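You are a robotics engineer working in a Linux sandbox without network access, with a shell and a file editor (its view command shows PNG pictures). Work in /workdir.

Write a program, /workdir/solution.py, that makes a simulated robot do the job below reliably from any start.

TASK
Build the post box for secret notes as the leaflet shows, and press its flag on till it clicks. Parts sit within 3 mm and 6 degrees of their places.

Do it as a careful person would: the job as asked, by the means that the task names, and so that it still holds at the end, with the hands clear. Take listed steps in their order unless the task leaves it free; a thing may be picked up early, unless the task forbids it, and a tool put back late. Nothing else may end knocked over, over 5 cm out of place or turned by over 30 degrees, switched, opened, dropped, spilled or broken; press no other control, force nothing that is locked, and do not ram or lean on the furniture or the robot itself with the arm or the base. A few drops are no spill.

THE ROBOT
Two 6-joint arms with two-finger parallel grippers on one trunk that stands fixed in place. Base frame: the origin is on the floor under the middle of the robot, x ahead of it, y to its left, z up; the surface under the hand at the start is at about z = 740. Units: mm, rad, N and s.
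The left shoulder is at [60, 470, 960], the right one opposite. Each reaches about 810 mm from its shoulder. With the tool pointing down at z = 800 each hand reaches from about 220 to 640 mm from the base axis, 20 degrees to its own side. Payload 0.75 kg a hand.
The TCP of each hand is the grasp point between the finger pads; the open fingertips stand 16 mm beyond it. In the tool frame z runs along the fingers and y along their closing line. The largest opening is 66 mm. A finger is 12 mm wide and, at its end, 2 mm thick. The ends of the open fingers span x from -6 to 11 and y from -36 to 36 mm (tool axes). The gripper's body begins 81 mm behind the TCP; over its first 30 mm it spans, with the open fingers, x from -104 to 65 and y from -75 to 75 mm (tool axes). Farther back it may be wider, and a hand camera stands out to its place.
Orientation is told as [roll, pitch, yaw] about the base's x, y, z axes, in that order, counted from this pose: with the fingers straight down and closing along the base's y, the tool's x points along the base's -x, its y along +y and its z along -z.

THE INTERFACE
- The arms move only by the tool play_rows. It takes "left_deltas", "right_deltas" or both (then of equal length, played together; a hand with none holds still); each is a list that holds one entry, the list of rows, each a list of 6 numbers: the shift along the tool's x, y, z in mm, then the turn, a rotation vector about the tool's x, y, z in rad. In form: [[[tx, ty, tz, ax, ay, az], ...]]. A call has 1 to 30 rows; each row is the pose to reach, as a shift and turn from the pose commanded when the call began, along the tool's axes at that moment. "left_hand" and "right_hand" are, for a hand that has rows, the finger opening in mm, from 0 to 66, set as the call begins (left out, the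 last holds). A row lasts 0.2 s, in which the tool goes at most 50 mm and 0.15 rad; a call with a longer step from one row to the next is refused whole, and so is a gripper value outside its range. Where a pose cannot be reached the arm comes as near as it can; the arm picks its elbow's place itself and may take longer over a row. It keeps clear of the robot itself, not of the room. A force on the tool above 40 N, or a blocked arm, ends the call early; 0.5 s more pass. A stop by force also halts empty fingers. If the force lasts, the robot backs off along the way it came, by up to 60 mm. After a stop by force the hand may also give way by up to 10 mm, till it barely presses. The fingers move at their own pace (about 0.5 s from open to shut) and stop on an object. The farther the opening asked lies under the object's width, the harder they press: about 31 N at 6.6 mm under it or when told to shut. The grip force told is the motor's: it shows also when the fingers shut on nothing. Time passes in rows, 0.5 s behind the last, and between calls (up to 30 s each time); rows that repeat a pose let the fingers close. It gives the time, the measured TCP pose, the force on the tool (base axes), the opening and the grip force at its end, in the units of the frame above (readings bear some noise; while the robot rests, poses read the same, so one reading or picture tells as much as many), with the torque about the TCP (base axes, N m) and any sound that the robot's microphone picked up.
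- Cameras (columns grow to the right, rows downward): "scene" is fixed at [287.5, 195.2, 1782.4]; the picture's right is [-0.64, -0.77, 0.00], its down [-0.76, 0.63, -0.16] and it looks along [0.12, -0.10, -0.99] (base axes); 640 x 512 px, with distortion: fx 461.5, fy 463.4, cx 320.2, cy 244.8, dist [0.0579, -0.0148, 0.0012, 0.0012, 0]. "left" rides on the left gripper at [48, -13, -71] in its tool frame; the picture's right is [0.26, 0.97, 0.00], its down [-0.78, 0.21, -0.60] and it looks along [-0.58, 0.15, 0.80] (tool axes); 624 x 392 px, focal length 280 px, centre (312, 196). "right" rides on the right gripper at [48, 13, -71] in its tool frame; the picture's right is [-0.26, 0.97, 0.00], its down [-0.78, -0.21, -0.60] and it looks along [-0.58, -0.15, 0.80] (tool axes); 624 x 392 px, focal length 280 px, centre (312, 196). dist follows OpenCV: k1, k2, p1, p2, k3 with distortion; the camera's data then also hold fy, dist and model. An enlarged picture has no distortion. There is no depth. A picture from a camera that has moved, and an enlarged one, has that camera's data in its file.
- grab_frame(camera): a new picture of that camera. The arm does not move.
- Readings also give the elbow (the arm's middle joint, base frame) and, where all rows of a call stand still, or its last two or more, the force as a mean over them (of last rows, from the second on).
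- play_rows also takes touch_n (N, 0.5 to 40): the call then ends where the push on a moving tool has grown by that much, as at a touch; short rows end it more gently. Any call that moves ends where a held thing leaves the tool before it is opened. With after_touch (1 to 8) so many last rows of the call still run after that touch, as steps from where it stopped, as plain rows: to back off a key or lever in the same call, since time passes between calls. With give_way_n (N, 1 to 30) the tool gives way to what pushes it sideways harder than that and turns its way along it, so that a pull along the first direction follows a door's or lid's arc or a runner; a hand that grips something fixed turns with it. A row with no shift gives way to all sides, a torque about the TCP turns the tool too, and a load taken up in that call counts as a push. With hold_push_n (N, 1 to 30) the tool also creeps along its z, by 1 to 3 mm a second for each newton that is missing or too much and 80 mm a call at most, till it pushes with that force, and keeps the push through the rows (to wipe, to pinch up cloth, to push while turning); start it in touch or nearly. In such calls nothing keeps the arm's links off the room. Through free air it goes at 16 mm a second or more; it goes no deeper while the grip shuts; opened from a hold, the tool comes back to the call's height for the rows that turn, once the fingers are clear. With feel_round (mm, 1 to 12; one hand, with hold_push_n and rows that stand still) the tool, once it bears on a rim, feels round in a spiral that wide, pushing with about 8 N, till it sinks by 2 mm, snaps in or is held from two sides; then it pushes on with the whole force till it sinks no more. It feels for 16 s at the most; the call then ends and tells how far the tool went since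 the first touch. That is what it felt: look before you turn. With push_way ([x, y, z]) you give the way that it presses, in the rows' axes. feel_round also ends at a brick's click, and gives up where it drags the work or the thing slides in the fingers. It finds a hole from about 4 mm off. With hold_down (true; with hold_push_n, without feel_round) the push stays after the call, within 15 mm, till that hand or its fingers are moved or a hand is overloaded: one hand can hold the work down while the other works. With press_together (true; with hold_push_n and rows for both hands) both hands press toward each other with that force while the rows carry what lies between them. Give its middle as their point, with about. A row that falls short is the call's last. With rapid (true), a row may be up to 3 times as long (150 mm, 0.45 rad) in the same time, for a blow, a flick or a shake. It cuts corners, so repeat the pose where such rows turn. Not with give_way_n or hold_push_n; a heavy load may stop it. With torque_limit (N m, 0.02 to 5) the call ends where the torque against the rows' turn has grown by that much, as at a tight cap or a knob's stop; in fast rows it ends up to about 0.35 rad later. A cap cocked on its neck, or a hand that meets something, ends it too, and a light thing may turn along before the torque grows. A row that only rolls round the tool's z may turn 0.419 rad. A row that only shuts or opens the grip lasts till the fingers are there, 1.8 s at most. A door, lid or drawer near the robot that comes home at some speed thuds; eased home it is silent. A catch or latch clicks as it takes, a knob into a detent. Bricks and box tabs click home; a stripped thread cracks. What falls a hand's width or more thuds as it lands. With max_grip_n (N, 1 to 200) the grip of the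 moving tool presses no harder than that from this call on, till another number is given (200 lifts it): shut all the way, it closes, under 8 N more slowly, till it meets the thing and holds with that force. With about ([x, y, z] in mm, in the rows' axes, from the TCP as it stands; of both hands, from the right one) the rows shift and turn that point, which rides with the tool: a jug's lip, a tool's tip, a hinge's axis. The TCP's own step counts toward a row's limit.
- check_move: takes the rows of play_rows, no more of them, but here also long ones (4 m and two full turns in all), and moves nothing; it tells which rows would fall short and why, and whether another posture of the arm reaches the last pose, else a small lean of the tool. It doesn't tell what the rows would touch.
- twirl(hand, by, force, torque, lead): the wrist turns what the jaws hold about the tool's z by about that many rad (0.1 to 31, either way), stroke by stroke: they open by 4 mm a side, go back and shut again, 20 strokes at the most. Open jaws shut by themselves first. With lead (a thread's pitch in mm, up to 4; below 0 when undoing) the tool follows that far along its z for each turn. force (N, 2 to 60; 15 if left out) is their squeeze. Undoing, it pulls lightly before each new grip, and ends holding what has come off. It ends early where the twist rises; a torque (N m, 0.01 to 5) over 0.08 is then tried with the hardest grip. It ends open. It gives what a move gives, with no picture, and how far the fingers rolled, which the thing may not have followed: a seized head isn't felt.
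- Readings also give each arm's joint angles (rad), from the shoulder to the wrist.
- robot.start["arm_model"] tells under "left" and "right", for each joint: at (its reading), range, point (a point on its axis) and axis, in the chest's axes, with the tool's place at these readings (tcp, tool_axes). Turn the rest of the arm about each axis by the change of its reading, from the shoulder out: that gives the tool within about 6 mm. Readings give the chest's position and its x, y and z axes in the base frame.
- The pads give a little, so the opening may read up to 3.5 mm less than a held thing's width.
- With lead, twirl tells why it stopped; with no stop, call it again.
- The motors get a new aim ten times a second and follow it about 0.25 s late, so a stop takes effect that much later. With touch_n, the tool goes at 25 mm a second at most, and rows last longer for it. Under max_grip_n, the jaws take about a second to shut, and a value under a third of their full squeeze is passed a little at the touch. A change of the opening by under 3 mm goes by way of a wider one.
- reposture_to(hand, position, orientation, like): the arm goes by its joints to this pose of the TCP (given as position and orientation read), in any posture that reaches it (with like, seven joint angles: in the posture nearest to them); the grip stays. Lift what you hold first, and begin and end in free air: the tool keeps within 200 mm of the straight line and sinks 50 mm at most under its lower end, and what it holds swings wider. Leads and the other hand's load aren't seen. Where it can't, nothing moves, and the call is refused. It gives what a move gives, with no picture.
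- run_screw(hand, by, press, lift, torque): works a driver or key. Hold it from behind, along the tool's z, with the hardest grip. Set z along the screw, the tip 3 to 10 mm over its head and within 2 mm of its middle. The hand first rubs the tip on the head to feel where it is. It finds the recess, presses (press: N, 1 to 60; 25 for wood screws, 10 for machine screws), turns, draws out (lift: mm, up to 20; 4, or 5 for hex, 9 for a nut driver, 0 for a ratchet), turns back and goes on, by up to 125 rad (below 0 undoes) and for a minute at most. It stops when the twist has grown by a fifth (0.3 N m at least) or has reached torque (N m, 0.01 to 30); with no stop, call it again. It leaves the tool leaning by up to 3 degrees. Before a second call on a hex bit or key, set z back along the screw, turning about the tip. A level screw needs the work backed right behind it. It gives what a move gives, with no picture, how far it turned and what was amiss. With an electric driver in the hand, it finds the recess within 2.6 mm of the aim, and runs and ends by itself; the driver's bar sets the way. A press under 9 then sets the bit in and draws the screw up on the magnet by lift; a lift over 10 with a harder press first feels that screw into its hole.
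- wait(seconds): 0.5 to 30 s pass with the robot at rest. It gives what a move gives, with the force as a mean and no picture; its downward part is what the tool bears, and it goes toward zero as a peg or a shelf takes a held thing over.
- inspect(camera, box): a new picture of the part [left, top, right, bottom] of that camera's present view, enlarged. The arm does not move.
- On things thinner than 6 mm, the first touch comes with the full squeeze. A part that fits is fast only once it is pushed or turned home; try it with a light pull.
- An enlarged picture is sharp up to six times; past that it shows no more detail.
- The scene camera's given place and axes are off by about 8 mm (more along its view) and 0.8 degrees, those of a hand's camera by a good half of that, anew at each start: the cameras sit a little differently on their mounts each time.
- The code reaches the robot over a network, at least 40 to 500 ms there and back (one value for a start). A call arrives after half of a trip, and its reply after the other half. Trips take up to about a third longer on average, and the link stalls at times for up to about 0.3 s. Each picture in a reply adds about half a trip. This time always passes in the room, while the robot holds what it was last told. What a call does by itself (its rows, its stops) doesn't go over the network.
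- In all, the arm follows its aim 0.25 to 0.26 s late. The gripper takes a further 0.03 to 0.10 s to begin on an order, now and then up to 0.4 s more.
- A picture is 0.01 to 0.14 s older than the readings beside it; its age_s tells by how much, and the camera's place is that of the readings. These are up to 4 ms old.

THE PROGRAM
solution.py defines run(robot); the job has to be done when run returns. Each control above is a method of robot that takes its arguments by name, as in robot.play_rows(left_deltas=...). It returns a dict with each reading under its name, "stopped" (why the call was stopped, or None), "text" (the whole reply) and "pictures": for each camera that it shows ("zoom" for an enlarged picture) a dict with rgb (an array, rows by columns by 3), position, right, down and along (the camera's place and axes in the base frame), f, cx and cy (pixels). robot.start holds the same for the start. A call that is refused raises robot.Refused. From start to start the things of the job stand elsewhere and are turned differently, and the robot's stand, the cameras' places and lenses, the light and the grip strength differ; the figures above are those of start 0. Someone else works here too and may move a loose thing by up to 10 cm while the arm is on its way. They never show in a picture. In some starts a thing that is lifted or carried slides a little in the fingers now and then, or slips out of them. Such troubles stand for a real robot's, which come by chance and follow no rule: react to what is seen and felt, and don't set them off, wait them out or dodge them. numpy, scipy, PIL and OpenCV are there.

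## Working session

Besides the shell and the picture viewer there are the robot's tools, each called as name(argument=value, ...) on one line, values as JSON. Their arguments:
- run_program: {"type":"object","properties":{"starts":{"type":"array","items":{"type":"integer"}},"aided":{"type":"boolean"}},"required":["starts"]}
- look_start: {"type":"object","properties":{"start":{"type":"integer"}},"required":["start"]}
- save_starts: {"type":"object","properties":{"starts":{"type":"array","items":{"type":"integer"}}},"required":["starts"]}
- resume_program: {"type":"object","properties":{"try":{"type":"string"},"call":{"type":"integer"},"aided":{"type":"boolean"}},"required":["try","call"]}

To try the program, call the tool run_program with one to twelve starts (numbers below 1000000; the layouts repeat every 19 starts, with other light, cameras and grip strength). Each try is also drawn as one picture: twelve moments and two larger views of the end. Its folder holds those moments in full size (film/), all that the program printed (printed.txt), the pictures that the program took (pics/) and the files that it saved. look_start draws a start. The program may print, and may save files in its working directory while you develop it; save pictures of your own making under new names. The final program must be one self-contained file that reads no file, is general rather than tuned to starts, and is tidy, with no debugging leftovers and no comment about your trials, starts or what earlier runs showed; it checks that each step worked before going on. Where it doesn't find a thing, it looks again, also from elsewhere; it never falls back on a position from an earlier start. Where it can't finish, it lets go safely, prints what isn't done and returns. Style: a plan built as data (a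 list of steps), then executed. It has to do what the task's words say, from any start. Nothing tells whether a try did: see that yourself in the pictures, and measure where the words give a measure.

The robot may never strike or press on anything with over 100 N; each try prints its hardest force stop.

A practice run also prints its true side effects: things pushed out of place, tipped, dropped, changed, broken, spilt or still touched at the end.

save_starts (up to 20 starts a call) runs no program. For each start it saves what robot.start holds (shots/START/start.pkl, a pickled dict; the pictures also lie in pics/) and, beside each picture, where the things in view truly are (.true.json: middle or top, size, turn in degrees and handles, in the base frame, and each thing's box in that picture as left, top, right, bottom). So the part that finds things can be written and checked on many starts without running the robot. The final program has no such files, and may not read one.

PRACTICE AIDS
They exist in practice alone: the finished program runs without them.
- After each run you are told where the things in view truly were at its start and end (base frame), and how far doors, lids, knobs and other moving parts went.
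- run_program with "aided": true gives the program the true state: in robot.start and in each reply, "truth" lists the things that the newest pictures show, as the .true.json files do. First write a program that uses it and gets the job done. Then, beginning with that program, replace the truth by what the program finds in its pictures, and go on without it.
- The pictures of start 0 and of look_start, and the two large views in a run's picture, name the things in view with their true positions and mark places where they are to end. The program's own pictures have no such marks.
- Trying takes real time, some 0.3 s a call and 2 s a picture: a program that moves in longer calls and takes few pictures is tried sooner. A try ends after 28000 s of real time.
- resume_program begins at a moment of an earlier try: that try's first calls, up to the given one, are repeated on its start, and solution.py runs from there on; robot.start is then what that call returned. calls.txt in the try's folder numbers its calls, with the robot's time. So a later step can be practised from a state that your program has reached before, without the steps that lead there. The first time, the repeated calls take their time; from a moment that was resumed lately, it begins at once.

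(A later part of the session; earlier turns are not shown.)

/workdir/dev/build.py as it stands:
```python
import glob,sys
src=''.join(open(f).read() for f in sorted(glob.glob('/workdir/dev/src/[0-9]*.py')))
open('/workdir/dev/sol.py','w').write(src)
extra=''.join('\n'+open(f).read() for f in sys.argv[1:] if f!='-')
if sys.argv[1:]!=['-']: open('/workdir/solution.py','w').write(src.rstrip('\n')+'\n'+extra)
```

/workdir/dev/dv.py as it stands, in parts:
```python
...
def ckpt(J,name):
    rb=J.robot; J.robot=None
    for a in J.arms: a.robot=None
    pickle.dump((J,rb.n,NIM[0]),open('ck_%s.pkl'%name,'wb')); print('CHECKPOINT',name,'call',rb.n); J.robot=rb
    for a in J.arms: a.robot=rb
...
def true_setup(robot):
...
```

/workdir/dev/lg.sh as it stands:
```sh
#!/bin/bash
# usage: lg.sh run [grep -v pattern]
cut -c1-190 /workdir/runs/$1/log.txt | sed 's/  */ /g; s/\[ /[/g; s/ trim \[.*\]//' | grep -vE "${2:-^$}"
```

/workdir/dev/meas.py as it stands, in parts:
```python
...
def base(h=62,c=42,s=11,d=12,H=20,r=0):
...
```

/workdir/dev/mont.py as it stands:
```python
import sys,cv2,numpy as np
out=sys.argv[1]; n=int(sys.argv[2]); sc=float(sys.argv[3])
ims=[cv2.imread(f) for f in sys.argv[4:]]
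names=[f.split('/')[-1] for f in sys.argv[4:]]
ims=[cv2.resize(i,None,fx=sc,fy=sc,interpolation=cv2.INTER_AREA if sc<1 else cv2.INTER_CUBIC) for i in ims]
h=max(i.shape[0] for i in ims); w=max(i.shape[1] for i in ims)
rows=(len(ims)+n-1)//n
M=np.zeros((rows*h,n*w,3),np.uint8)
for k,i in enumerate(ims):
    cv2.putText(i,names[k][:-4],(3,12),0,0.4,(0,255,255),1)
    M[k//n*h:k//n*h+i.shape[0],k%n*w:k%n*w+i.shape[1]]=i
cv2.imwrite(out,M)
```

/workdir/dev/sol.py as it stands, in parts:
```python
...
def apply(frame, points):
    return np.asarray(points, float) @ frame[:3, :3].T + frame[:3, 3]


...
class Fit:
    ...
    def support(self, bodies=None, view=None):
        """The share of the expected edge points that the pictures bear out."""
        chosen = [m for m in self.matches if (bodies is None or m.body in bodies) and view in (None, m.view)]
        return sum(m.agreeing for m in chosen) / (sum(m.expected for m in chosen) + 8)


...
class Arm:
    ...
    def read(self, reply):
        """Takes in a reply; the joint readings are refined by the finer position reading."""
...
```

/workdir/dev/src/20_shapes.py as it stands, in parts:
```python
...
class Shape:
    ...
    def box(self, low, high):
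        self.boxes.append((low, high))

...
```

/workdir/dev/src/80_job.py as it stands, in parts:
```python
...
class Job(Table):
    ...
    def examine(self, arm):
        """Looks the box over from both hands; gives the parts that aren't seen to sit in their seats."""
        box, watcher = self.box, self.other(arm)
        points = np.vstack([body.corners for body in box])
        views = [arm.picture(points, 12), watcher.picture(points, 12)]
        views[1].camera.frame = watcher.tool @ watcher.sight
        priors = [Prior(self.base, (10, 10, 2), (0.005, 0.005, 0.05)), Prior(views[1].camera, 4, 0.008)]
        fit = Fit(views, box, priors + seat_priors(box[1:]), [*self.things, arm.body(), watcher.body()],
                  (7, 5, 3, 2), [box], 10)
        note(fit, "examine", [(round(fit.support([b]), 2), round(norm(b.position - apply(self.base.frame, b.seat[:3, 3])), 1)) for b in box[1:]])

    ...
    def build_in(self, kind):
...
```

View /workdir/runs/033_start9/film.png

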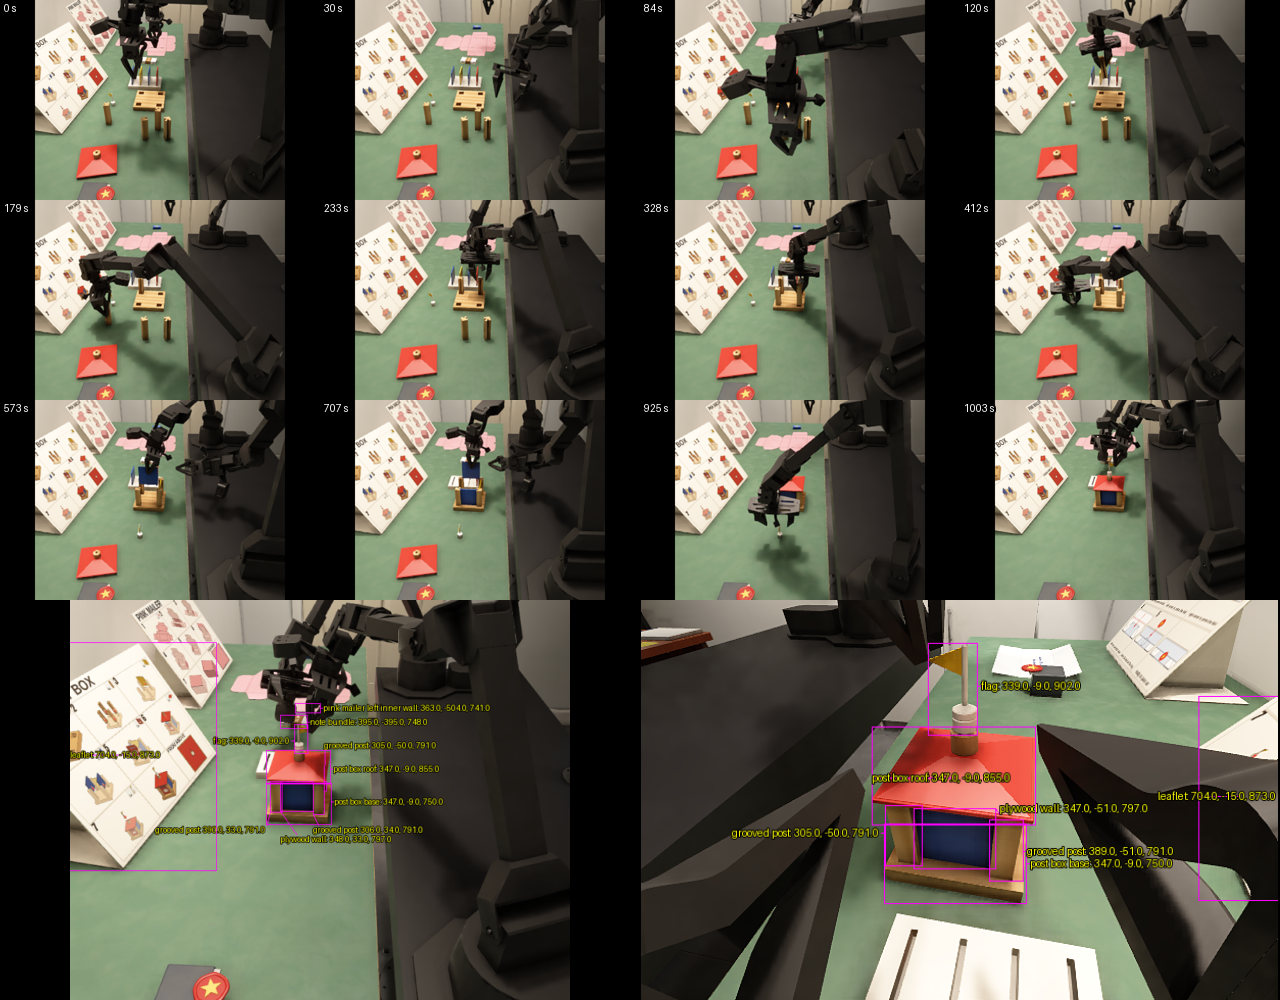

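```bash
cd /workdir; dev/lg.sh 033_start9 "sink|down" | head -150
```

```text
misfit [0.46 0.41 0.97 1.17 1.23 0.7 0.84 1.25 0.89 1.09 2.48 1.44 0.68 1. ]
base [356.19 -7.94 740. ] 179.56900070987035 [348.0, -10.0, 750.0]
CHECKPOINT cal call 38
 38 92 build left post 0.96 [302. 152. 740.] [42. 42. 6.] [0. 0. 62.] 19.0
 40 103 v001 spot 0.88 0.88 [309.72 155.39 739.88]
 45 112 l closed [-0.6 0.47 -1.29 0.08 -0.14 -0.13] F [-1.2 -0.8 3.5] w 19.5
 51 127 v002 gauge part [0.63, 0.71] box [0.76, 0.72] (0, 12) base [356.22 -6.79 740.82] -90.44
 59 138 v003 gauge part [0.7, 0.73] box [0.69, 0.74] (0, 5.0) base [355.77 -5.72 742.29] -90.27
 59 138 l ready [0.45 -0.37 16.48 -0.61 0.9 -0.05] F [0.5 0.2 0.7] w 19.2
 64 146 v004 gauge part [0.7, 0.72] box [0.67, 0.72] (0, 5.0) base [356.21 -6.41 741.12] -90.21
 64 146 l tried [0.26 -0.21 9.59 0.15 -0.38 -0.41] F [1. -0.5 1.6] w 19.2 9.7
 71 158 v005 examine 0.87 [(0.89, np.float64(0.2))]
CHECKPOINT 0 call 71
 71 158 build left post 0.29 [489. 133. 740.] [42. 42. 6.] [0. 0. 62.] 10.0
 74 172 v006 spot 0.84 0.84 [498.66 133.72 741.47]
 79 181 l closed [-0.4 -0.53 -1.64 0.08 0.23 0. ] F [2.4 -0.7 4.8] w 19.2
 84 193 v007 gauge part [0.78, 0.85] box [0.9, 0.84] (0, 12) base [356.95 -7.53 741.33] 179.69
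 90 202 v008 gauge part [0.85, 0.81] box [0.92, 0.83] (0, 5.0) base [356.4 -7. 740.1] 179.65
 90 202 l ready [2.01 0.01 25.14 -0.04 -0.22 -0.3 ] F [-0.4 -0.1 0.8] w 19.2
 97 217 v009 gauge part [0.75, 0.8] box [0.88, 0.84] (0, 5.0) base [356.07 -6.84 740.14] 179.58
 97 217 l tried [0.21 -0.57 9.26 -0.23 0.51 0.21] F [-1.3 -0.3 1.6] w 19.2 9.4
 105 233 v010 examine 0.91 [(0.9, np.float64(0.1)), (0.89, np.float64(0.1))]
CHECKPOINT 1 call 105
 105 233 build left post 0.04 [343. 204. 740.] [-42. -42. 6.] [0. 0. 62.] 10.0
 108 243 v011 spot 0.82 0.82 [352.37 206.38 740.89]
 114 252 l closed [-0.58 0.9 -1.78 0.26 0.02 -0.02] F [0.6 0. 6.4] w 19.6
 119 262 v012 gauge part [0.58, 0.87] box [0.84, 0.88] (0, 12) base [356.78 -7.94 741.59] 179.65
 125 271 v013 gauge part [0.56, 0.88] box [0.86, 0.87] (0, 5.0) base [356.14 -7.43 740.12] 179.58
 125 271 l ready [-0.79 0.11 25.63 0.08 -0.17 -0.47] F [0.2 -0.2 0.8] w 19.6
 132 285 v014 gauge part [0.48, 0.83] box [0.84, 0.86] (0, 5.0) base [356.3 -7.27 740.02] 179.58
 132 285 l tried [0.48 -0.99 10.6 -0.26 -0.7 0.02] F [-0.9 0.1 2. ] w 19.6 10.8
 139 297 v015 examine 0.87 [(0.86, np.float64(0.2)), (0.89, np.float64(0.1)), (0.81, np.float64(0.1))]
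CHECKPOINT 2 call 139
 139 297 build left post 0.02 [267. 200. 740.] [42. -42. 6.] [0. 0. 62.] 10.0
 142 309 v016 spot 0.84 0.84 [275.45 201.93 740.34]
 150 320 l closed [0.57 -1.28 0.78 -0.34 -0.23 -0.1 ] F [-1.5 0.8 1.3] w 19.3
 155 332 v017 gauge part [0.68, 0.86] box [0.84, 0.92] (0, 12) base [357.08 -8.69 743.54] 179.27
 162 342 v018 gauge part [0.69, 0.87] box [0.9, 0.91] (0, 5.0) base [356.42 -7.94 740.53] 179.24
 162 342 l ready [1.77 -0.31 26.01 0.27 -0.37 -0.06] F [0.8 0.7 0.5] w 19.3
 169 358 v019 gauge part [0.77, 0.84] box [0.83, 0.91] (0, 5.0) base [356.19 -7.49 740.5 ] 179.3
 169 358 l tried [-0.06 -0.31 12. 0.57 -0.15 -0.21] F [0.7 -0.1 1.5] w 19.3 12.1
 175 371 v020 gauge part [0.77, 0.85] box [0.82, 0.92] (0, 5.0) base [355.44 -6.22 740.65] 179.08
 175 371 l ready [1.23 0.18 18.84 0.34 0.05 0.01] F [-0.8 0.1 0.8] w 19.3
 181 382 v021 gauge part [0.59, 0.89] box [0.85, 0.89] (0, 5.0) base [355.56 -6.23 740.3 ] 179.09
 181 382 l tried [-0. -0.01 8.32 0.9 -0.18 -0.41] F [0.2 -0.4 2.4] w 19.3 8.5
 188 394 v022 examine 0.91 [(0.86, np.float64(0.1)), (0.89, np.float64(0.1)), (0.89, np.float64(0.2)), (0.83, np.float64(0.2))]
CHECKPOINT 3 call 188
 191 404 v023 spot 0.60 0.6 [507.62 21.72 741.42]
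 196 412 l closed [-0.6 -0.85 0.26 0.01 0.07 -0.04] F [-4.6 2.4 0.9] w 17.4
 202 427 l put [368.03 199.72 765.92] F [0. 0.4 1.5] w 17.4
 203 429 l put [368.21 199.75 764.28] F [-1.1 0.6 3.1] w 17.4
 204 431 l put [368.67 199.74 764.22] F [-3.8 0.8 8.5] w 17.4
 206 435 build right yellow wall 0.02 [404. -155. 746.] [42. -0. 20.] [0. 0. 61.] 10.0
 209 448 v024 spot 0.87 0.88 [413.32 -153.37 745.73]
 214 457 r closed [-0.16 0.38 0.75 0.25 -0.02 -0.11] F [1.3 0.9 4.7] w 3.2
 220 472 v025 gauge part [0.9, 0.84] box [0.91, 0.92] (0, 12) base [357.22 -7.96 740.26] 179.02
 228 484 v026 gauge part [0.86, 0.87] box [0.92, 0.93] (0, 5.0) base [356.68 -7.7 739.82] 179.04
 228 484 r ready [-1.53 0.27 85.57 -0.03 0.32 -0.22] F [0.2 0.3 0.7] w 3.1
 235 499 v027 gauge part [0.88, 0.85] box [0.9, 0.91] (0, 5.0) base [356.16 -8.57 739.47] 179.11
 235 499 r tried [-0.24 -0.64 71.86 -0.15 -0.06 -0.02] F [-0.4 -0.5 0.7] w 3.1 72.0
 245 524 v028 examine 0.90 [(0.83, np.float64(0.1)), (0.89, np.float64(0.1)), (0.88, np.float64(0.1)), (0.8, np.float64(0.2)), (0.9, np.float64(0.5))]
CHECKPOINT 4 call 245
 245 524 build right blue wall 0.99 [375.4 -153.29 745.55] [-0. -42. 20.] [0. 0. 61.] 19.0
 249 544 v029 spot 0.93 0.86 [375.03 -153.48 746.04]
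 255 554 r closed [1.16 -0.58 -0.58 0.18 -0.03 -0.03] F [1.7 1.5 0.3] w 2.8
 261 568 v030 gauge part [0.87, 0.83] box [0.93, 0.9] (0, 12) base [354.44 -9.38 739.7 ] 179.03
 267 579 v031 gauge part [0.87, 0.81] box [0.94, 0.87] (0, 5.0) base [355.41 -8.2 739.28] 179.15
 267 579 r ready [-0.33 1.04 85.78 0.41 -0.3 -0.19] F [0.9 3. 1. ] w 2.8
 274 596 v032 gauge part [0.79, 0.8] box [0.95, 0.86] (0, 5.0) base [355.27 -7.95 739.12] 179.06
 274 596 r tried [-1.84 0.57 77.68 0.94 -0.76 -0.27] F [0.7 1.8 9.6] w 3.1 78.2
 280 608 v033 gauge part [0.88, 0.83] box [0.93, 0.87] (0, 5.0) base [355.33 -7.83 739.45] 179.19
 280 608 r ready [3.74 -2.82 85.3 -0.99 -1.29 0.15] F [0.4 0.4 1.1] w 2.7
 285 619 v034 gauge part [0.87, 0.82] box [0.95, 0.85] (0, 5.0) base [355.29 -8.14 739.34] 179.14
 285 619 r tried [0.39 -0.53 71.34 -0.49 -0.17 0.09] F [-0.3 -2.3 0.4] w 2.7 71.6
 295 645 v035 examine 0.90 [(0.85, np.float64(0.0)), (0.82, np.float64(0.1)), (0.86, np.float64(0.1)), (0.7, np.float64(0.2)), (0.79, np.float64(0.2)), (0.74, np.float64(0.0))]
CHECKPOINT 5 call 295
 295 645 build right blue wall 0.02 [451.16 -153.26 746.57] [0. 42. 20.] [0. 0. 61.] 10.0
 299 662 v036 spot 0.89 0.88 [450.9 -152.54 746.2 ]
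 304 671 r closed [0.09 -0.3 0.26 0.16 0.06 -0.06] F [-0.8 -1.6 0.1] w 2.9
 310 685 v037 gauge part [0.63, 0.89] box [0.86, 0.92] (0, 12) base [356.9 -7.64 739.43] 179.1
 316 696 v038 gauge part [0.62, 0.89] box [0.89, 0.89] (0, 5.0) base [356.18 -7.8 739.98] 179.18
 316 696 r ready [1.08 -1.1 86.21 0.08 -0.05 -0.01] F [0.5 0.5 1.2] w 2.9
 323 712 v039 gauge part [0.62, 0.79] box [0.85, 0.89] (0, 5.0) base [355.77 -7.83 739.93] 179.21
 323 712 r tried [0.07 -1.01 72.59 0.22 0.12 -0.02] F [-0.1 0.4 0.7] w 2.9 72.7
 333 738 v040 examine 0.91 [(0.86, np.float64(0.0)), (0.88, np.float64(0.1)), (0.83, np.float64(0.1)), (0.82, np.float64(0.2)), (0.85, np.float64(0.2)), (0.86, np.float64(0.2)), (0.75, np.
CHECKPOINT 6 call 333
 333 738 build right red wall 0.33 [336.74 -152.18 745.23] [-42. 0. 20.] [0. 0. 61.] 19.0
 337 754 v041 spot 0.92 0.89 [337.02 -153.57 745.99]
 341 761 r closed [-0.3 -0.44 -1.4 -0.19 -0.12 0.07] F [-1.9 -1.4 3.5] w 3.0
 347 776 v042 gauge part [0.64, 0.68] box [0.81, 0.84] (0, 12) base [355.61 -6.74 740.82] 179.17
 353 788 v043 gauge part [0.75, 0.86] box [0.77, 0.87] (0, 5.0) base [356.3 -7.32 740.41] 179.17
 353 788 r ready [0.98 -1.17 82.58 0.83 0.06 0.44] F [1. 0.9 0.6] w 3.0
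 360 803 v044 gauge part [0.67, 0.86] box [0.8, 0.85] (0, 5.0) base [356.2 -7.78 740.87] 179.34
 360 803 r tried [-0.72 -2.02 72.23 0.71 0.55 0.18] F [0.8 1.6 1.3] w 3.0 72.7
 371 833 v045 examine 0.86 [(0.8, np.float64(0.1)), (0.74, np.float64(0.2)), (0.83, np.float64(0.1)), (0.87, np.float64(0.2)), (0.76, np.float64(0.3)), (0.83, np.float64(0.7)), (0.91, np.f
CHECKPOINT 7 call 371
 371 833 build left roof 0.18 [477. 316. 740.] [0. 0. 90.] [0. 0. 34.] 10.0
 375 853 v046 spot 0.87 0.87 [485.76 318.27 741. ]
 379 861 l closed [0.69 0.59 0.93 -0.2 -0.11 0.1 ] F [2.4 1.1 7.6] w 21.2
 384 874 v047 gauge part [0.78, 0.71] box [0.0, 0.86] (0, 12) base [354.54 -6.67 740.26] 179.19
 392 888 v048 gauge part [0.76, 0.81] box [0.0, 0.84] (0, 5.0) base [354.8 -5.98 740.17] 179.18
 392 888 l ready [-1.41 -2.05 12.86 -0.56 0.15 -0.19] F [0. 1.5 -0.8] w 21.1
 399 903 v049 gauge part [0.8, 0.82] box [0.0, 0.83] (0, 5.0) base [355.23 -6.37 740.23] 179.09
 399 903 l tried [-0.91 -0.41 0.37 0.06 -0.11 0.19] F [-0.2 -1.4 0.8] w 21.1 0.5
 404 913 v050 examine 0.84 [(0.84, np.float64(1.1)), (0.72, np.float64(0.1)), (0.0, np.float64(0.0)), (0.8, np.float64(0.1)), (0.0, np.float64(0.0)), (0.0, np.float64(0.0)), (0.0, np.float
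CHECKPOINT 8 call 404
 404 913 build left flag 0.45 [370.51 201.62 740. ] [0. 0. 131.] [0. 0. 13.5] 19.0
 407 925 v051 spot 0.67 0.67 [370.32 201.19 740.37]
 415 936 l closed [-0.49 -0.12 -0.4 -0.09 0.09 0.24] F [1.7 -1.1 0. ] w 17.0
 420 950 v052 gauge part [0.55, 0.61] box [0.78, 0.85] (0, 12) base [354.51 -5.08 740. ] 179.19
 427 963 v053 gauge part [0.38, 0.71] box [0.85, 0.86] (0, 14) base [355.04 -6.3 740. ] 179.25
 427 963 l ready [1.74 0.64 17.1 -0.21 -0.25 -0.43] F [-0.4 1. 0.6] w 17.0
 434 979 v054 gauge part [0.06, 0.7] box [0.84, 0.86] (0, 30) base [355.28 -5.89 740.1 ] 179.37
 434 979 l tried [-1.67 -0.27 5.75 -0.43 0.53 0.05] F [-0.1 0.7 0.5] w 17.0 5.8
 call 435 play_rows heard: snap []
 439 993 v055 gauge part [0.43, 0.6] box [0.77, 0.86] (0, 5.0) base [355.28 -6.19 739.99] 179.31
 439 993 l pressed [-0.28 0.09 1.49 0.32 0.65 -0.51] F [0.7 -1.9 8.8] w 17.0 1.5
 443 1002 v056 examine 0.82 [(0.92, np.float64(0.4)), (0.66, np.float64(1.0)), (0.72, np.float64(0.1)), (0.0, np.float64(0.0)), (0.74, np.float64(0.0)), (0.0, np.float64(0.0)), (0.0, np.flo
CHECKPOINT 9 call 443
```

```bash
cd /workdir; dev/lg.sh 033_start9 | tail -32; grep -n -i "snap" -r runs/033_start9/calls.txt | head; sed -n 430,445p runs/033_start9/calls.txt | cut -c1-250; python dev/mont.py dev/a.png 1 1 runs/033_start9/v054.jpg runs/033_start9/v055.jpg runs/033_start9/v056.jpg; python dev/lay.py | head -40
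```

```text
 395 897 l sink [0.73 -0.34 8.78 0.03 -0.38 -0.1 ] F [0.4 -0.5 0.3] w 21.1
 396 900 l sink [0.84 -0.14 4.59 0.1 -0.48 -0.06] F [0.7 -1.4 1.1] w 21.1
 397 903 l sink [-0.25 -0.1 0.44 0.02 -0.04 -0.11] F [-0.2 -1.4 0.8] w 21.1
 399 903 v049 gauge part [0.8, 0.82] box [0.0, 0.83] (0, 5.0) base [355.23 -6.37 740.23] 179.09
 399 903 l tried [-0.91 -0.41 0.37 0.06 -0.11 0.19] F [-0.2 -1.4 0.8] w 21.1 0.5
 400 908 l sink [-0.4 -0.16 -0.13 0.13 -0.22 0.19] F [-1.8 3.1 4.3] w 21.1
 404 913 v050 examine 0.84 [(0.84, np.float64(1.1)), (0.72, np.float64(0.1)), (0.0, np.float64(0.0)), (0.8, np.float64(0.1)), (0.0, np.float64(0.0)), (0.0, np.float64(0.0)), (0.0, np.float
CHECKPOINT 8 call 404
 404 913 build left flag 0.45 [370.51 201.62 740. ] [0. 0. 131.] [0. 0. 13.5] 19.0
 407 925 v051 spot 0.67 0.67 [370.32 201.19 740.37]
 411 932 l down [2.53 -1.96 0.37 -0.01 -0.26 0.31] F [-3.3 1.6 0.8] w 33.6
 415 936 l closed [-0.49 -0.12 -0.4 -0.09 0.09 0.24] F [1.7 -1.1 0. ] w 17.0
 420 950 v052 gauge part [0.55, 0.61] box [0.78, 0.85] (0, 12) base [354.51 -5.08 740. ] 179.19
 424 960 l sink [0.62 0.38 21.23 -0.07 0.31 0.08] F [0.8 -2. 1.1] w 17.0
 425 963 l sink [0.57 0.29 16.9 0.04 0.12 0.17] F [-0.4 1. 0.6] w 17.0
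 427 963 v053 gauge part [0.38, 0.71] box [0.85, 0.86] (0, 14) base [355.04 -6.3 740. ] 179.25
 427 963 l ready [1.74 0.64 17.1 -0.21 -0.25 -0.43] F [-0.4 1. 0.6] w 17.0
 428 970 l sink [0.81 1.08 13.37 -0.17 -0.15 -0.56] F [0.2 -1.9 0.6] w 17.0
 429 971 l sink [0.02 0.03 12.85 -0.5 0.38 0.22] F [1.2 -2.2 1.4] w 17.0
 430 973 l sink [1.09 0.29 10.32 -0.35 0.12 0.35] F [0.1 -0.6 1.2] w 17.0
 431 976 l sink [0.7 0.48 8.51 -0.39 -0.01 0.23] F [-1. 2.7 0.5] w 17.0
 432 979 l sink [-0.74 -0.18 5.3 -0.42 0.16 0.06] F [-0.1 0.7 0.5] w 17.0
 434 979 v054 gauge part [0.06, 0.7] box [0.84, 0.86] (0, 30) base [355.28 -5.89 740.1 ] 179.37
 434 979 l tried [-1.67 -0.27 5.75 -0.43 0.53 0.05] F [-0.1 0.7 0.5] w 17.0 5.8
 call 435 play_rows heard: snap []
 435 989 l sink [-1.87 -0.12 1.83 -0.52 0.58 -0.52] F [1.1 -3.9 4.3] w 17.0
 436 991 l sink [-1.45 -0.14 1.85 -0.65 0.57 -0.12] F [-1.2 0.1 4.8] w 17.0
 437 993 l sink [-2.35 -1.25 1.63 -1.25 0.59 -0.44] F [0.7 -1.9 8.8] w 17.0
 439 993 v055 gauge part [0.43, 0.6] box [0.77, 0.86] (0, 5.0) base [355.28 -6.19 739.99] 179.31
 439 993 l pressed [-0.28 0.09 1.49 0.32 0.65 -0.51] F [0.7 -1.9 8.8] w 17.0 1.5
 443 1002 v056 examine 0.82 [(0.92, np.float64(0.4)), (0.66, np.float64(1.0)), (0.72, np.float64(0.1)), (0.0, np.float64(0.0)), (0.74, np.float64(0.0)), (0.0, np.float64(0.0)), (0.0, np.flo
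CHECKPOINT 9 call 443
430 973.1 s play_rows
431 975.6 s play_rows
432 978.9 s play_rows
433 979.1 s inspect
434 979.5 s inspect
435 989.2 s play_rows
436 991.3 s play_rows
437 993.4 s play_rows
438 993.6 s inspect
439 993.9 s inspect
440 999.0 s play_rows
441 1001.7 s play_rows
442 1001.9 s inspect
443 1002.4 s inspect
[(0, 128.0), (1, 118.0), (2, 171.0), (3, -20.0), (4, 83.0), (5, 69.0), (6, 179.0), (7, 31.0), (8, 61.0), (9, 180.0), (10, -174.0), (11, -2.0), (12, -124.0), (13, 91.0), (14, 147.0), (15, 69.0), (16, -23.0), (17, 18.0), (18, 22.0)]
```

View /workdir/dev/a.png

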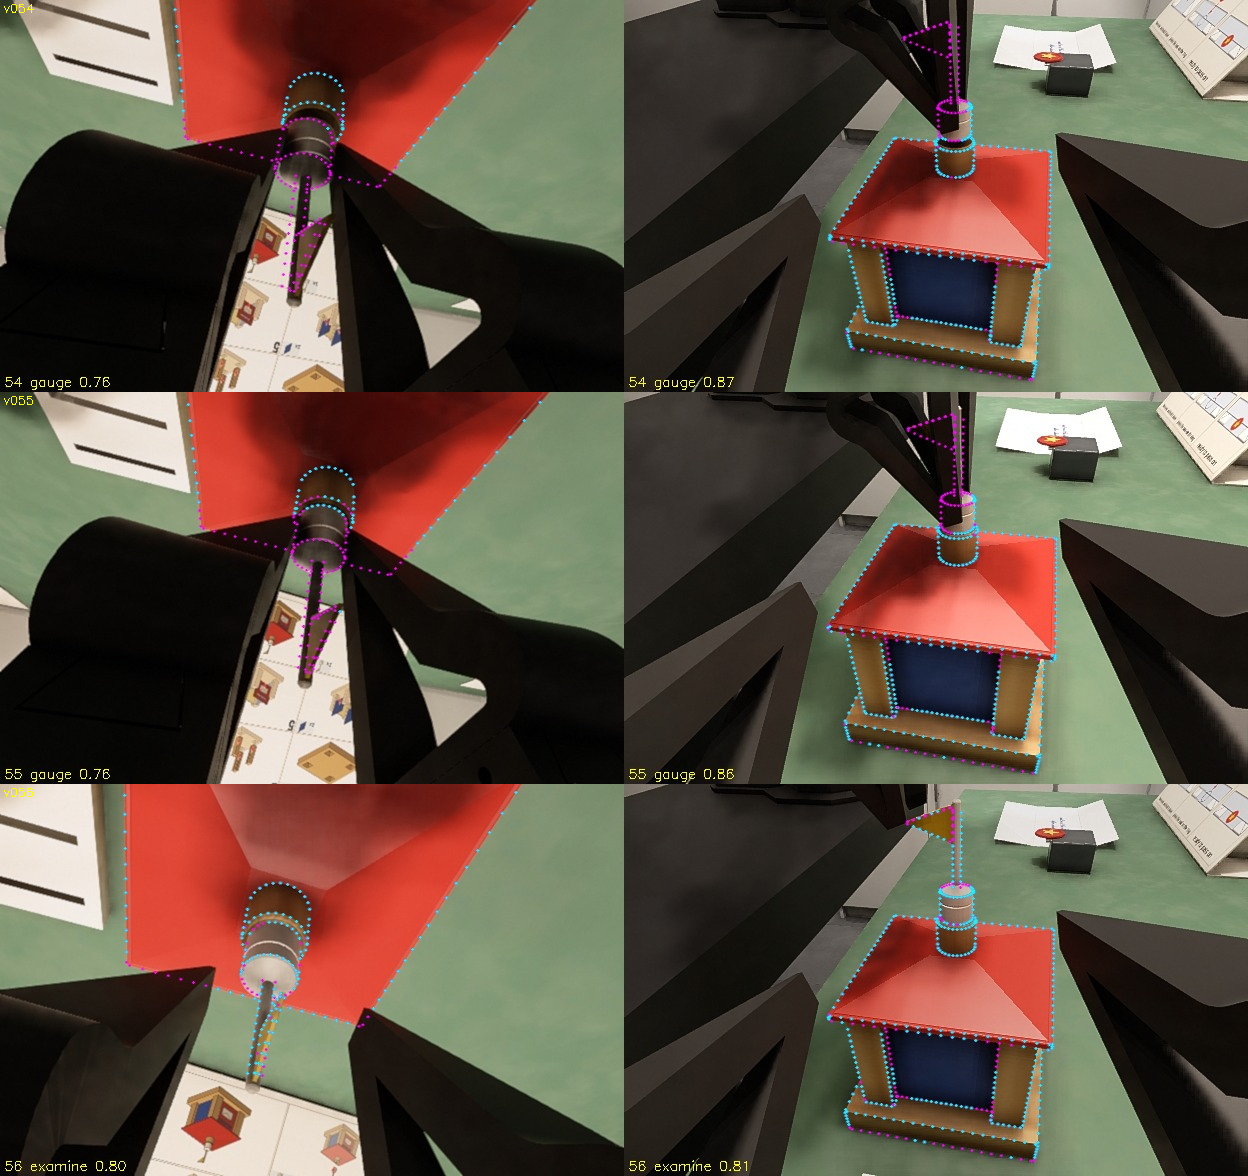

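```bash
cd /workdir; python - <<'E'
import re
p='dev/src/80_job.py'; s=open(p).read()
s=s.replace("""[(round(fit.support([b]), 2), round(norm(b.position - apply(self.base.frame, b.seat[:3, 3])), 1)) for b in box[1:]])""","""np.array([fit.support([b]) for b in box[1:]]), np.array([norm(b.position - apply(self.base.frame, b.seat[:3, 3])) for b in box[1:]]).round(1))""")
open(p,'w').write(s)
E
cat > dev/ex7.py <<'E'
def run(robot):
    try:
        J=true_setup(robot); ckpt(J,'cal')
        for i,kind in enumerate(['post']*4+['yellow wall','blue wall','blue wall','red wall','roof','flag']):
            J.build_in(kind); ckpt(J,str(i))
    except Exception: traceback.print_exc(file=sys.stdout)
E
python dev/build.py dev/dbg.py dev/dv.py dev/ex7.py
```

```text
(no output)
```

run_program(starts=[0,11,12,14,16,18], aided=true)

```text
start 0: the program ran to its end; ended at 485 s after 221 calls; force stops 0; side effects: none; picture: runs/034_start0/film.png
truly, at the start (base frame, mm): post box base middle [596.0, -65.0, 750.0], turned 128.0 degrees; grooved post middle [476.0, 108.0, 785.0], turned -99.0 degrees; grooved post middle [284.0, 183.0, 785.0], turned 5.0 degrees; grooved post middle [425.0, 137.0, 785.0], turned -102.0 degrees; grooved post middle [415.0, 177.0, 785.0], turned -176.0 degrees; slotted wall middle [378.0, -105.0, 783.0], turned -90.0 degrees; plywood wall middle [454.0, -105.0, 783.0], turned -90.0 degrees; plywood wall middle [416.0, -105.0, 783.0], turned -90.0 degrees; plywood wall middle [492.0, -105.0, 783.0], turned -90.0 degrees; post box roof middle [572.0, 269.0, 765.0], turned 126.0 degrees; flag middle [313.0, -1.0, 769.0], turned -39.0 degrees; note bundle middle [445.0, -345.0, 748.0], turned -6.0 degrees; pink mailer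 left inner wall middle [413.0, -454.0, 741.0], turned to 0.0 degrees (shut 90.0, open 0.0)
truly, at the end (base frame, mm): post box base middle [588.0, -137.0, 750.0], turned 82.0 degrees; grooved post middle [325.0, 223.0, 785.0], turned -180.0 degrees; grooved post middle [541.0, -173.0, 791.0], turned -8.0 degrees; grooved post middle [636.0, -102.0, 791.0], turned 172.0 degrees; grooved post middle [415.0, 177.0, 785.0], turned -176.0 degrees; slotted wall middle [378.0, -105.0, 783.0], turned -90.0 degrees; plywood wall middle [454.0, -105.0, 783.0], turned -90.0 degrees; plywood wall middle [416.0, -105.0, 783.0], turned -90.0 degrees; plywood wall middle [492.0, -105.0, 783.0], turned -90.0 degrees; post box roof middle [572.0, 269.0, 765.0], turned 126.0 degrees; flag middle [407.0, 291.0, 769.0], turned 1.0 degrees; pink mailer left front ear middle [330.0, -522.0, 741.0], turned to -0.0 degrees (shut 90.0, open 0.0); pink mailer left inner wall middle [413.0, -454.0, 741.0], turned to 0.0 degrees (shut 90.0, open 0.0); pink mailer left wall top middle [413.0, -485.0, 741.0], turned to 0.0 degrees (shut 90.0, open 0.0); pink mailer left outer wall middle [413.0, -516.0, 741.0], turned to -0.0 degrees (shut 90.0, open 0.0); stick-on wax seal middle [462.0, 505.0, 787.0], turned -90.0 degrees
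truly, parts that move: pink mailer left inner wall turns from 90 (shut) to 0 (open) degrees: 0 at the start, 0 to 0 on the way, 0 at the end; creased sheet right corner turns from -180 (shut) to 0 (open) degrees: -16 at the start, -16 to -16 on the way, -16 at the end; creased sheet front flap turns from 180 (shut) to 0 (open) degrees: 17.9 at the start, 17.9 to 17.9 on the way, 17.9 at the end; pink mailer left front ear turns from 90 (shut) to 0 (open) degrees: -0 at the start, -0 to -0 on the way, -0 at the end; pink mailer left wall top turns from 90 (shut) to 0 (open) degrees: 0 at the start, 0 to 0 on the way, 0 at the end; pink mailer left outer wall turns from 90 (shut) to 0 (open) degrees: -0 at the start, -0 to -0 on the way, -0 at the end; pink mailer front wall turns from 90 (shut) to 0 (open) degrees: 0 at the start, 0 to 0 on the way, 0 at the end; pink mailer left back ear turns from 90 (shut) to 0 (open) degrees: 0 at the start, 0 to 0 on the way, 0 at the end

start 11: the program ran to its end; ended at 1042 s after 419 calls; force stops 0; side effects: none; picture: runs/034_start11/film.png
truly, at the start (base frame, mm): post box base middle [344.0, -35.0, 750.0], turned -2.0 degrees; grooved post middle [378.0, 74.0, 785.0], turned -107.0 degrees; grooved post middle [323.0, 142.0, 785.0], turned -20.0 degrees; grooved post middle [436.0, -39.0, 785.0], turned -94.0 degrees; grooved post middle [336.0, 93.0, 785.0], turned -148.0 degrees; slotted wall middle [378.0, -255.0, 783.0], turned -90.0 degrees; plywood wall middle [454.0, -255.0, 783.0], turned -90.0 degrees; plywood wall middle [416.0, -255.0, 783.0], turned -90.0 degrees; plywood wall middle [492.0, -255.0, 783.0], turned -90.0 degrees; post box roof middle [542.0, 74.0, 765.0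], turned 94.0 degrees; flag middle [308.0, -229.0, 769.0], turned 112.0 degrees; note bundle middle [445.0, -495.0, 748.0], turned -6.0 degrees; stick-on wax seal middle [462.0, 355.0, 787.0], turned -90.0 degrees; seal holder middle [493.0, 355.0, 762.0], turned -90.0 degrees
truly, at the end (base frame, mm): post box base middle [344.0, -32.0, 750.0], turned -1.0 degrees; grooved post middle [301.0, -74.0, 791.0], turned -1.0 degrees; grooved post middle [303.0, 11.0, 791.0], turned -91.0 degrees; grooved post middle [387.0, 9.0, 791.0], turned 179.0 degrees; grooved post middle [386.0, -75.0, 791.0], turned 89.0 degrees; slotted wall middle [386.0, -33.0, 797.0], turned 89.0 degrees; plywood wall middle [302.0, -32.0, 797.0], turned 89.0 degrees; plywood wall middle [345.0, 10.0, 797.0], turned -1.0 degrees; plywood wall middle [343.0, -74.0, 797.0], turned -1.0 degrees; post box roof middle [344.0, -33.0, 855.0], turned 89.0 degrees; flag middle [336.0, -33.0, 903.0], turned 90.0 degrees; stick-on wax seal middle [462.0, 355.0, 787.0], turned -90.0 degrees; seal holder middle [493.0, 355.0, 762.0], turned -90.0 degrees; leaflet middle [788.0, -6.0, 873.0], turned -90.0 degrees; creased sheet right corner middle [392.0, 463.0, 751.0], turned to -16.0 degrees (shut -180.0, open 0.0)
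truly, parts that move: creased sheet right corner turns from -180 (shut) to 0 (open) degrees: -16 at the start, -16 to -16 on the way, -16 at the end; creased sheet front flap turns from 180 (shut) to 0 (open) degrees: 17.9 at the start, 17.9 to 17.9 on the way, 17.9 at the end; pink mailer left inner wall turns from 90 (shut) to 0 (open) degrees: 0 at the start, 0 to 0 on the way, 0 at the end; pink mailer left wall top turns from 90 (shut) to 0 (open) degrees: 0 at the start, 0 to 0 on the way, 0 at the end; pink mailer left outer wall turns from 90 (shut) to 0 (open) degrees: -0 at the start, -0 to -0 on the way, -0 at the end; pink mailer left back ear turns from 90 (shut) to 0 (open) degrees: 0 at the start, 0 to 0 on the way, 0 at the end

start 12: the program ran to its end; ended at 1179 s after 501 calls; force stops 0; side effects: none; picture: runs/034_start12/film.png
truly, at the start (base frame, mm): post box base middle [369.0, -94.0, 750.0], turned -124.0 degrees; grooved post middle [334.0, 29.0, 785.0], turned -100.0 degrees; grooved post middle [350.0, 160.0, 785.0], turned -5.0 degrees; grooved post middle [405.0, 60.0, 785.0], turned -85.0 degrees; grooved post middle [337.0, 110.0, 785.0], turned -174.0 degrees; slotted wall middle [378.0, -255.0, 783.0], turned -90.0 degrees; plywood wall middle [454.0, -255.0, 783.0], turned -90.0 degrees; plywood wall middle [416.0, -255.0, 783.0], turned -90.0 degrees; plywood wall middle [492.0, -255.0, 783.0], turned -90.0 degrees; post box roof middle [617.0, 146.0, 765.0], turned -81.0 degrees; flag middle [526.0, 39.0, 769.0], turned -19.0 degrees; stick-on wax seal middle [462.0, 355.0, 787.0], turned -90.0 degrees; seal holder middle [493.0, 355.0, 762.0], turned -90.0 degrees
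truly, at the end (base frame, mm): post box base middle [327.0, -24.0, 750.0], turned -93.0 degrees; grooved post middle [287.0, 20.0, 791.0], turned -92.0 degrees; grooved post middle [283.0, -64.0, 791.0], turned -3.0 degrees; grooved post middle [371.0, 16.0, 791.0], turned 177.0 degrees; grooved post middle [367.0, -68.0, 791.0], turned 87.0 degrees; slotted wall middle [326.0, -66.0, 797.0], turned -3.0 degrees; plywood wall middle [285.0, -22.0, 797.0], turned 87.0 degrees; post box roof middle [328.0, -24.0, 855.0], turned -93.0 degrees; flag middle [328.0, -15.0, 902.0], turned -4.0 degrees; note bundle middle [445.0, -495.0, 748.0], turned -6.0 degrees; stick-on wax seal middle [462.0, 355.0, 787.0], turned -90.0 degrees; seal holder middle [493.0, 355.0, 762.0], turned -90.0 degrees
truly, parts that move: creased sheet right corner turns from -180 (shut) to 0 (open) degrees: -16 at the start, -16 to -16 on the way, -16 at the end; creased sheet front flap turns from 180 (shut) to 0 (open) degrees: 17.9 at the start, 17.9 to 17.9 on the way, 17.9 at the end; pink mailer left inner wall turns from 90 (shut) to 0 (open) degrees: 0 at the start, 0 to 0 on the way, 0 at the end; pink mailer left wall top turns from 90 (shut) to 0 (open) degrees: 0 at the start, 0 to 0 on the way, 0 at the end; pink mailer left front ear turns from 90 (shut) to 0 (open) degrees: -0 at the start, -0 to -0 on the way, -0 at the end; pink mailer left outer wall turns from 90 (shut) to 0 (open) degrees: -0 at the start, -0 to -0 on the way, -0 at the end

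start 14: the program ran to its end; ended at 148 s after 51 calls; force stops 0; side effects: wj post base is still touched; picture: runs/034_start14/film.png
truly, at the start (base frame, mm): post box base middle [538.0, -38.0, 750.0], turned 147.0 degrees; grooved post middle [396.0, 64.0, 785.0], turned -122.0 degrees; grooved post middle [412.0, 126.0, 785.0], turned -3.0 degrees; grooved post middle [546.0, 102.0, 785.0], turned -113.0 degrees; grooved post middle [357.0, 99.0, 785.0], turned 179.0 degrees; slotted wall middle [428.0, -205.0, 783.0], turned -90.0 degrees; plywood wall middle [504.0, -205.0, 783.0], turned -90.0 degrees; plywood wall middle [466.0, -205.0, 783.0], turned -90.0 degrees; plywood wall middle [542.0, -205.0, 783.0], turned -90.0 degrees; post box roof middle [642.0, 225.0, 765.0], turned -116.0 degrees; flag middle [658.0, -210.0, 769.0], turned -143.0 degrees; note bundle middle [495.0, -445.0, 748.0], turned -6.0 degrees
truly, at the end (base frame, mm): post box base middle [542.0, -34.0, 750.0], turned 146.0 degrees; grooved post middle [396.0, 64.0, 785.0], turned -122.0 degrees; grooved post middle [412.0, 126.0, 785.0], turned -3.0 degrees; grooved post middle [546.0, 102.0, 785.0], turned -113.0 degrees; grooved post middle [357.0, 99.0, 785.0], turned 179.0 degrees; slotted wall middle [428.0, -205.0, 783.0], turned -90.0 degrees; plywood wall middle [504.0, -205.0, 783.0], turned -90.0 degrees; plywood wall middle [466.0, -205.0, 783.0], turned -90.0 degrees; plywood wall middle [542.0, -205.0, 783.0], turned -90.0 degrees; post box roof middle [642.0, 225.0, 765.0], turned -116.0 degrees; flag middle [658.0, -210.0, 769.0], turned -143.0 degrees; creased sheet right corner middle [442.0, 513.0, 751.0], turned to -16.0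 degrees (shut -180.0, open 0.0); stick-on wax seal middle [512.0, 405.0, 787.0], turned -90.0 degrees; creased sheet front flap middle [459.0, 630.0, 750.0], turned to 17.9 degrees (shut 180.0, open 0.0); seal holder middle [543.0, 405.0, 762.0], turned -90.0 degrees; leaflet middle [849.0, 39.0, 873.0], turned -87.0 degrees
truly, parts that move: creased sheet right corner turns from -180 (shut) to 0 (open) degrees: -16 at the start, -16 to -16 on the way, -16 at the end; creased sheet front flap turns from 180 (shut) to 0 (open) degrees: 17.9 at the start, 17.9 to 17.9 on the way, 17.9 at the end; pink mailer left front ear turns from 90 (shut) to 0 (open) degrees: -0 at the start, -0 to -0 on the way, -0 at the end; pink mailer left inner wall turns from 90 (shut) to 0 (open) degrees: 0 at the start, 0 to 0 on the way, 0 at the end; pink mailer left wall top turns from 90 (shut) to 0 (open) degrees: 0 at the start, 0 to 0 on the way, 0 at the end; pink mailer left outer wall turns from 90 (shut) to 0 (open) degrees: -0 at the start, -0 to -0 on the way, -0 at the end

start 16: the program ran to its end; ended at 1091 s after 478 calls; force stops 0; side effects: none; picture: runs/034_start16/film.png
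truly, at the start (base frame, mm): post box base middle [425.0, 33.0, 750.0], turned -23.0 degrees; grooved post middle [285.0, 88.0, 785.0], turned -51.0 degrees; grooved post middle [480.0, 182.0, 785.0], turned 24.0 degrees; grooved post middle [373.0, 184.0, 785.0], turned -55.0 degrees; grooved post middle [499.0, 235.0, 785.0], turned -162.0 degrees; slotted wall middle [378.0, -155.0, 783.0], turned -90.0 degrees; plywood wall middle [454.0, -155.0, 783.0], turned -90.0 degrees; plywood wall middle [416.0, -155.0, 783.0], turned -90.0 degrees; plywood wall middle [492.0, -155.0, 783.0], turned -90.0 degrees; post box roof middle [594.0, 249.0, 765.0], turned 4.0 degrees; flag middle [572.0, 120.0, 769.0], turned 38.0 degrees; stick-on wax seal middle [462.0, 455.0, 787.0], turned -90.0 degrees; seal holder middle [493.0, 455.0, 762.0], turned -90.0 degrees; note bundle middle [445.0, -395.0, 748.0], turned -6.0 degrees
truly, at the end (base frame, mm): post box base middle [327.0, -24.0, 750.0], turned -2.0 degrees; grooved post middle [368.0, -67.0, 791.0], turned 88.0 degrees; grooved post middle [371.0, 17.0, 791.0], turned 178.0 degrees; grooved post middle [284.0, -64.0, 791.0], turned -2.0 degrees; grooved post middle [287.0, 20.0, 791.0], turned -92.0 degrees; slotted wall middle [327.0, -66.0, 797.0], turned -2.0 degrees; plywood wall middle [286.0, -22.0, 797.0], turned 89.0 degrees; post box roof middle [328.0, -24.0, 855.0], turned -92.0 degrees; flag middle [329.0, -16.0, 902.0], turned -1.0 degrees; note bundle middle [445.0, -395.0, 748.0], turned -6.0 degrees
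truly, parts that move: creased sheet right corner turns from -180 (shut) to 0 (open) degrees: -16 at the start, -16 to -16 on the way, -16 at the end; creased sheet front flap turns from 180 (shut) to 0 (open) degrees: 17.9 at the start, 17.9 to 17.9 on the way, 17.9 at the end; pink mailer left front ear turns from 90 (shut) to 0 (open) degrees: -0 at the start, -0 to -0 on the way, -0 at the end; pink mailer left inner wall turns from 90 (shut) to 0 (open) degrees: 0 at the start, 0 to 0 on the way, 0 at the end; pink mailer left wall top turns from 90 (shut) to 0 (open) degrees: 0 at the start, 0 to 0 on the way, 0 at the end; pink mailer left outer wall turns from 90 (shut) to 0 (open) degrees: -0 at the start, -0 to -0 on the way, -0 at the end

start 18: the program ran to its end; ended at 42 s after 16 calls; force stops 0; side effects: none; picture: runs/034_start18/film.png
truly, at the start (base frame, mm): post box base middle [346.0, 95.0, 750.0], turned 22.0 degrees; grooved post middle [330.0, 208.0, 785.0], turned -107.0 degrees; grooved post middle [348.0, 338.0, 785.0], turned 23.0 degrees; grooved post middle [500.0, 205.0, 785.0], turned -74.0 degrees; grooved post middle [393.0, 336.0, 785.0], turned 163.0 degrees; slotted wall middle [328.0, -105.0, 783.0], turned -90.0 degrees; plywood wall middle [404.0, -105.0, 783.0], turned -90.0 degrees; plywood wall middle [366.0, -105.0, 783.0], turned -90.0 degrees; plywood wall middle [442.0, -105.0, 783.0], turned -90.0 degrees; post box roof middle [500.0, 326.0, 765.0], turned 115.0 degrees; flag middle [487.0, 128.0, 769.0], turned -91.0 degrees; stick-on wax seal middle [412.0, 505.0, 787.0], turned -90.0 degrees; seal holder middle [443.0, 505.0, 762.0], turned -90.0 degrees; note bundle middle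 [395.0, -345.0, 748.0], turned -6.0 degrees; creased sheet right corner middle [342.0, 613.0, 751.0], turned to -16.0 degrees (shut -180.0, open 0.0); leaflet middle [745.0, 175.0, 873.0], turned -88.0 degrees
truly, at the end (base frame, mm): post box base middle [346.0, 95.0, 750.0], turned 22.0 degrees; grooved post middle [330.0, 208.0, 785.0], turned -107.0 degrees; grooved post middle [348.0, 338.0, 785.0], turned 23.0 degrees; grooved post middle [500.0, 205.0, 785.0], turned -74.0 degrees; grooved post middle [393.0, 336.0, 785.0], turned 163.0 degrees; slotted wall middle [328.0, -105.0, 783.0], turned -90.0 degrees; plywood wall middle [404.0, -105.0, 783.0], turned -90.0 degrees; plywood wall middle [366.0, -105.0, 783.0], turned -90.0 degrees; plywood wall middle [442.0, -105.0, 783.0], turned -90.0 degrees; post box roof middle [500.0, 326.0, 765.0], turned 115.0 degrees; flag middle [487.0, 128.0, 769.0], turned -91.0 degrees; pink mailer left front ear middle [280.0, -522.0, 741.0], turned to -0.0 degrees (shut 90.0, open 0.0); pink mailer left wall top middle [363.0, -485.0, 741.0], turned to 0.0 degrees (shut 90.0, open 0.0); pink mailer left inner wall middle [363.0, -454.0, 741.0], turned to 0.0 degrees (shut 90.0, open 0.0); pink mailer left outer wall middle [363.0, -515.0, 741.0], turned to -0.0 degrees (shut 90.0, open 0.0); stick-on wax seal middle [412.0, 505.0, 787.0], turned -90.0 degrees
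truly, parts that move: creased sheet right corner turns from -180 (shut) to 0 (open) degrees: -16 at the start, -16 to -16 on the way, -16 at the end; creased sheet front flap turns from 180 (shut) to 0 (open) degrees: 17.9 at the start, 17.9 to 17.9 on the way, 17.9 at the end; pink mailer left front ear turns from 90 (shut) to 0 (open) degrees: -0 at the start, -0 to -0 on the way, -0 at the end; pink mailer left wall top turns from 90 (shut) to 0 (open) degrees: 0 at the start, 0 to 0 on the way, 0 at the end; pink mailer left inner wall turns from 90 (shut) to 0 (open) degrees: 0 at the start, 0 to 0 on the way, 0 at the end; pink mailer left outer wall turns from 90 (shut) to 0 (open) degrees: -0 at the start, -0 to -0 on the way, -0 at the end
```

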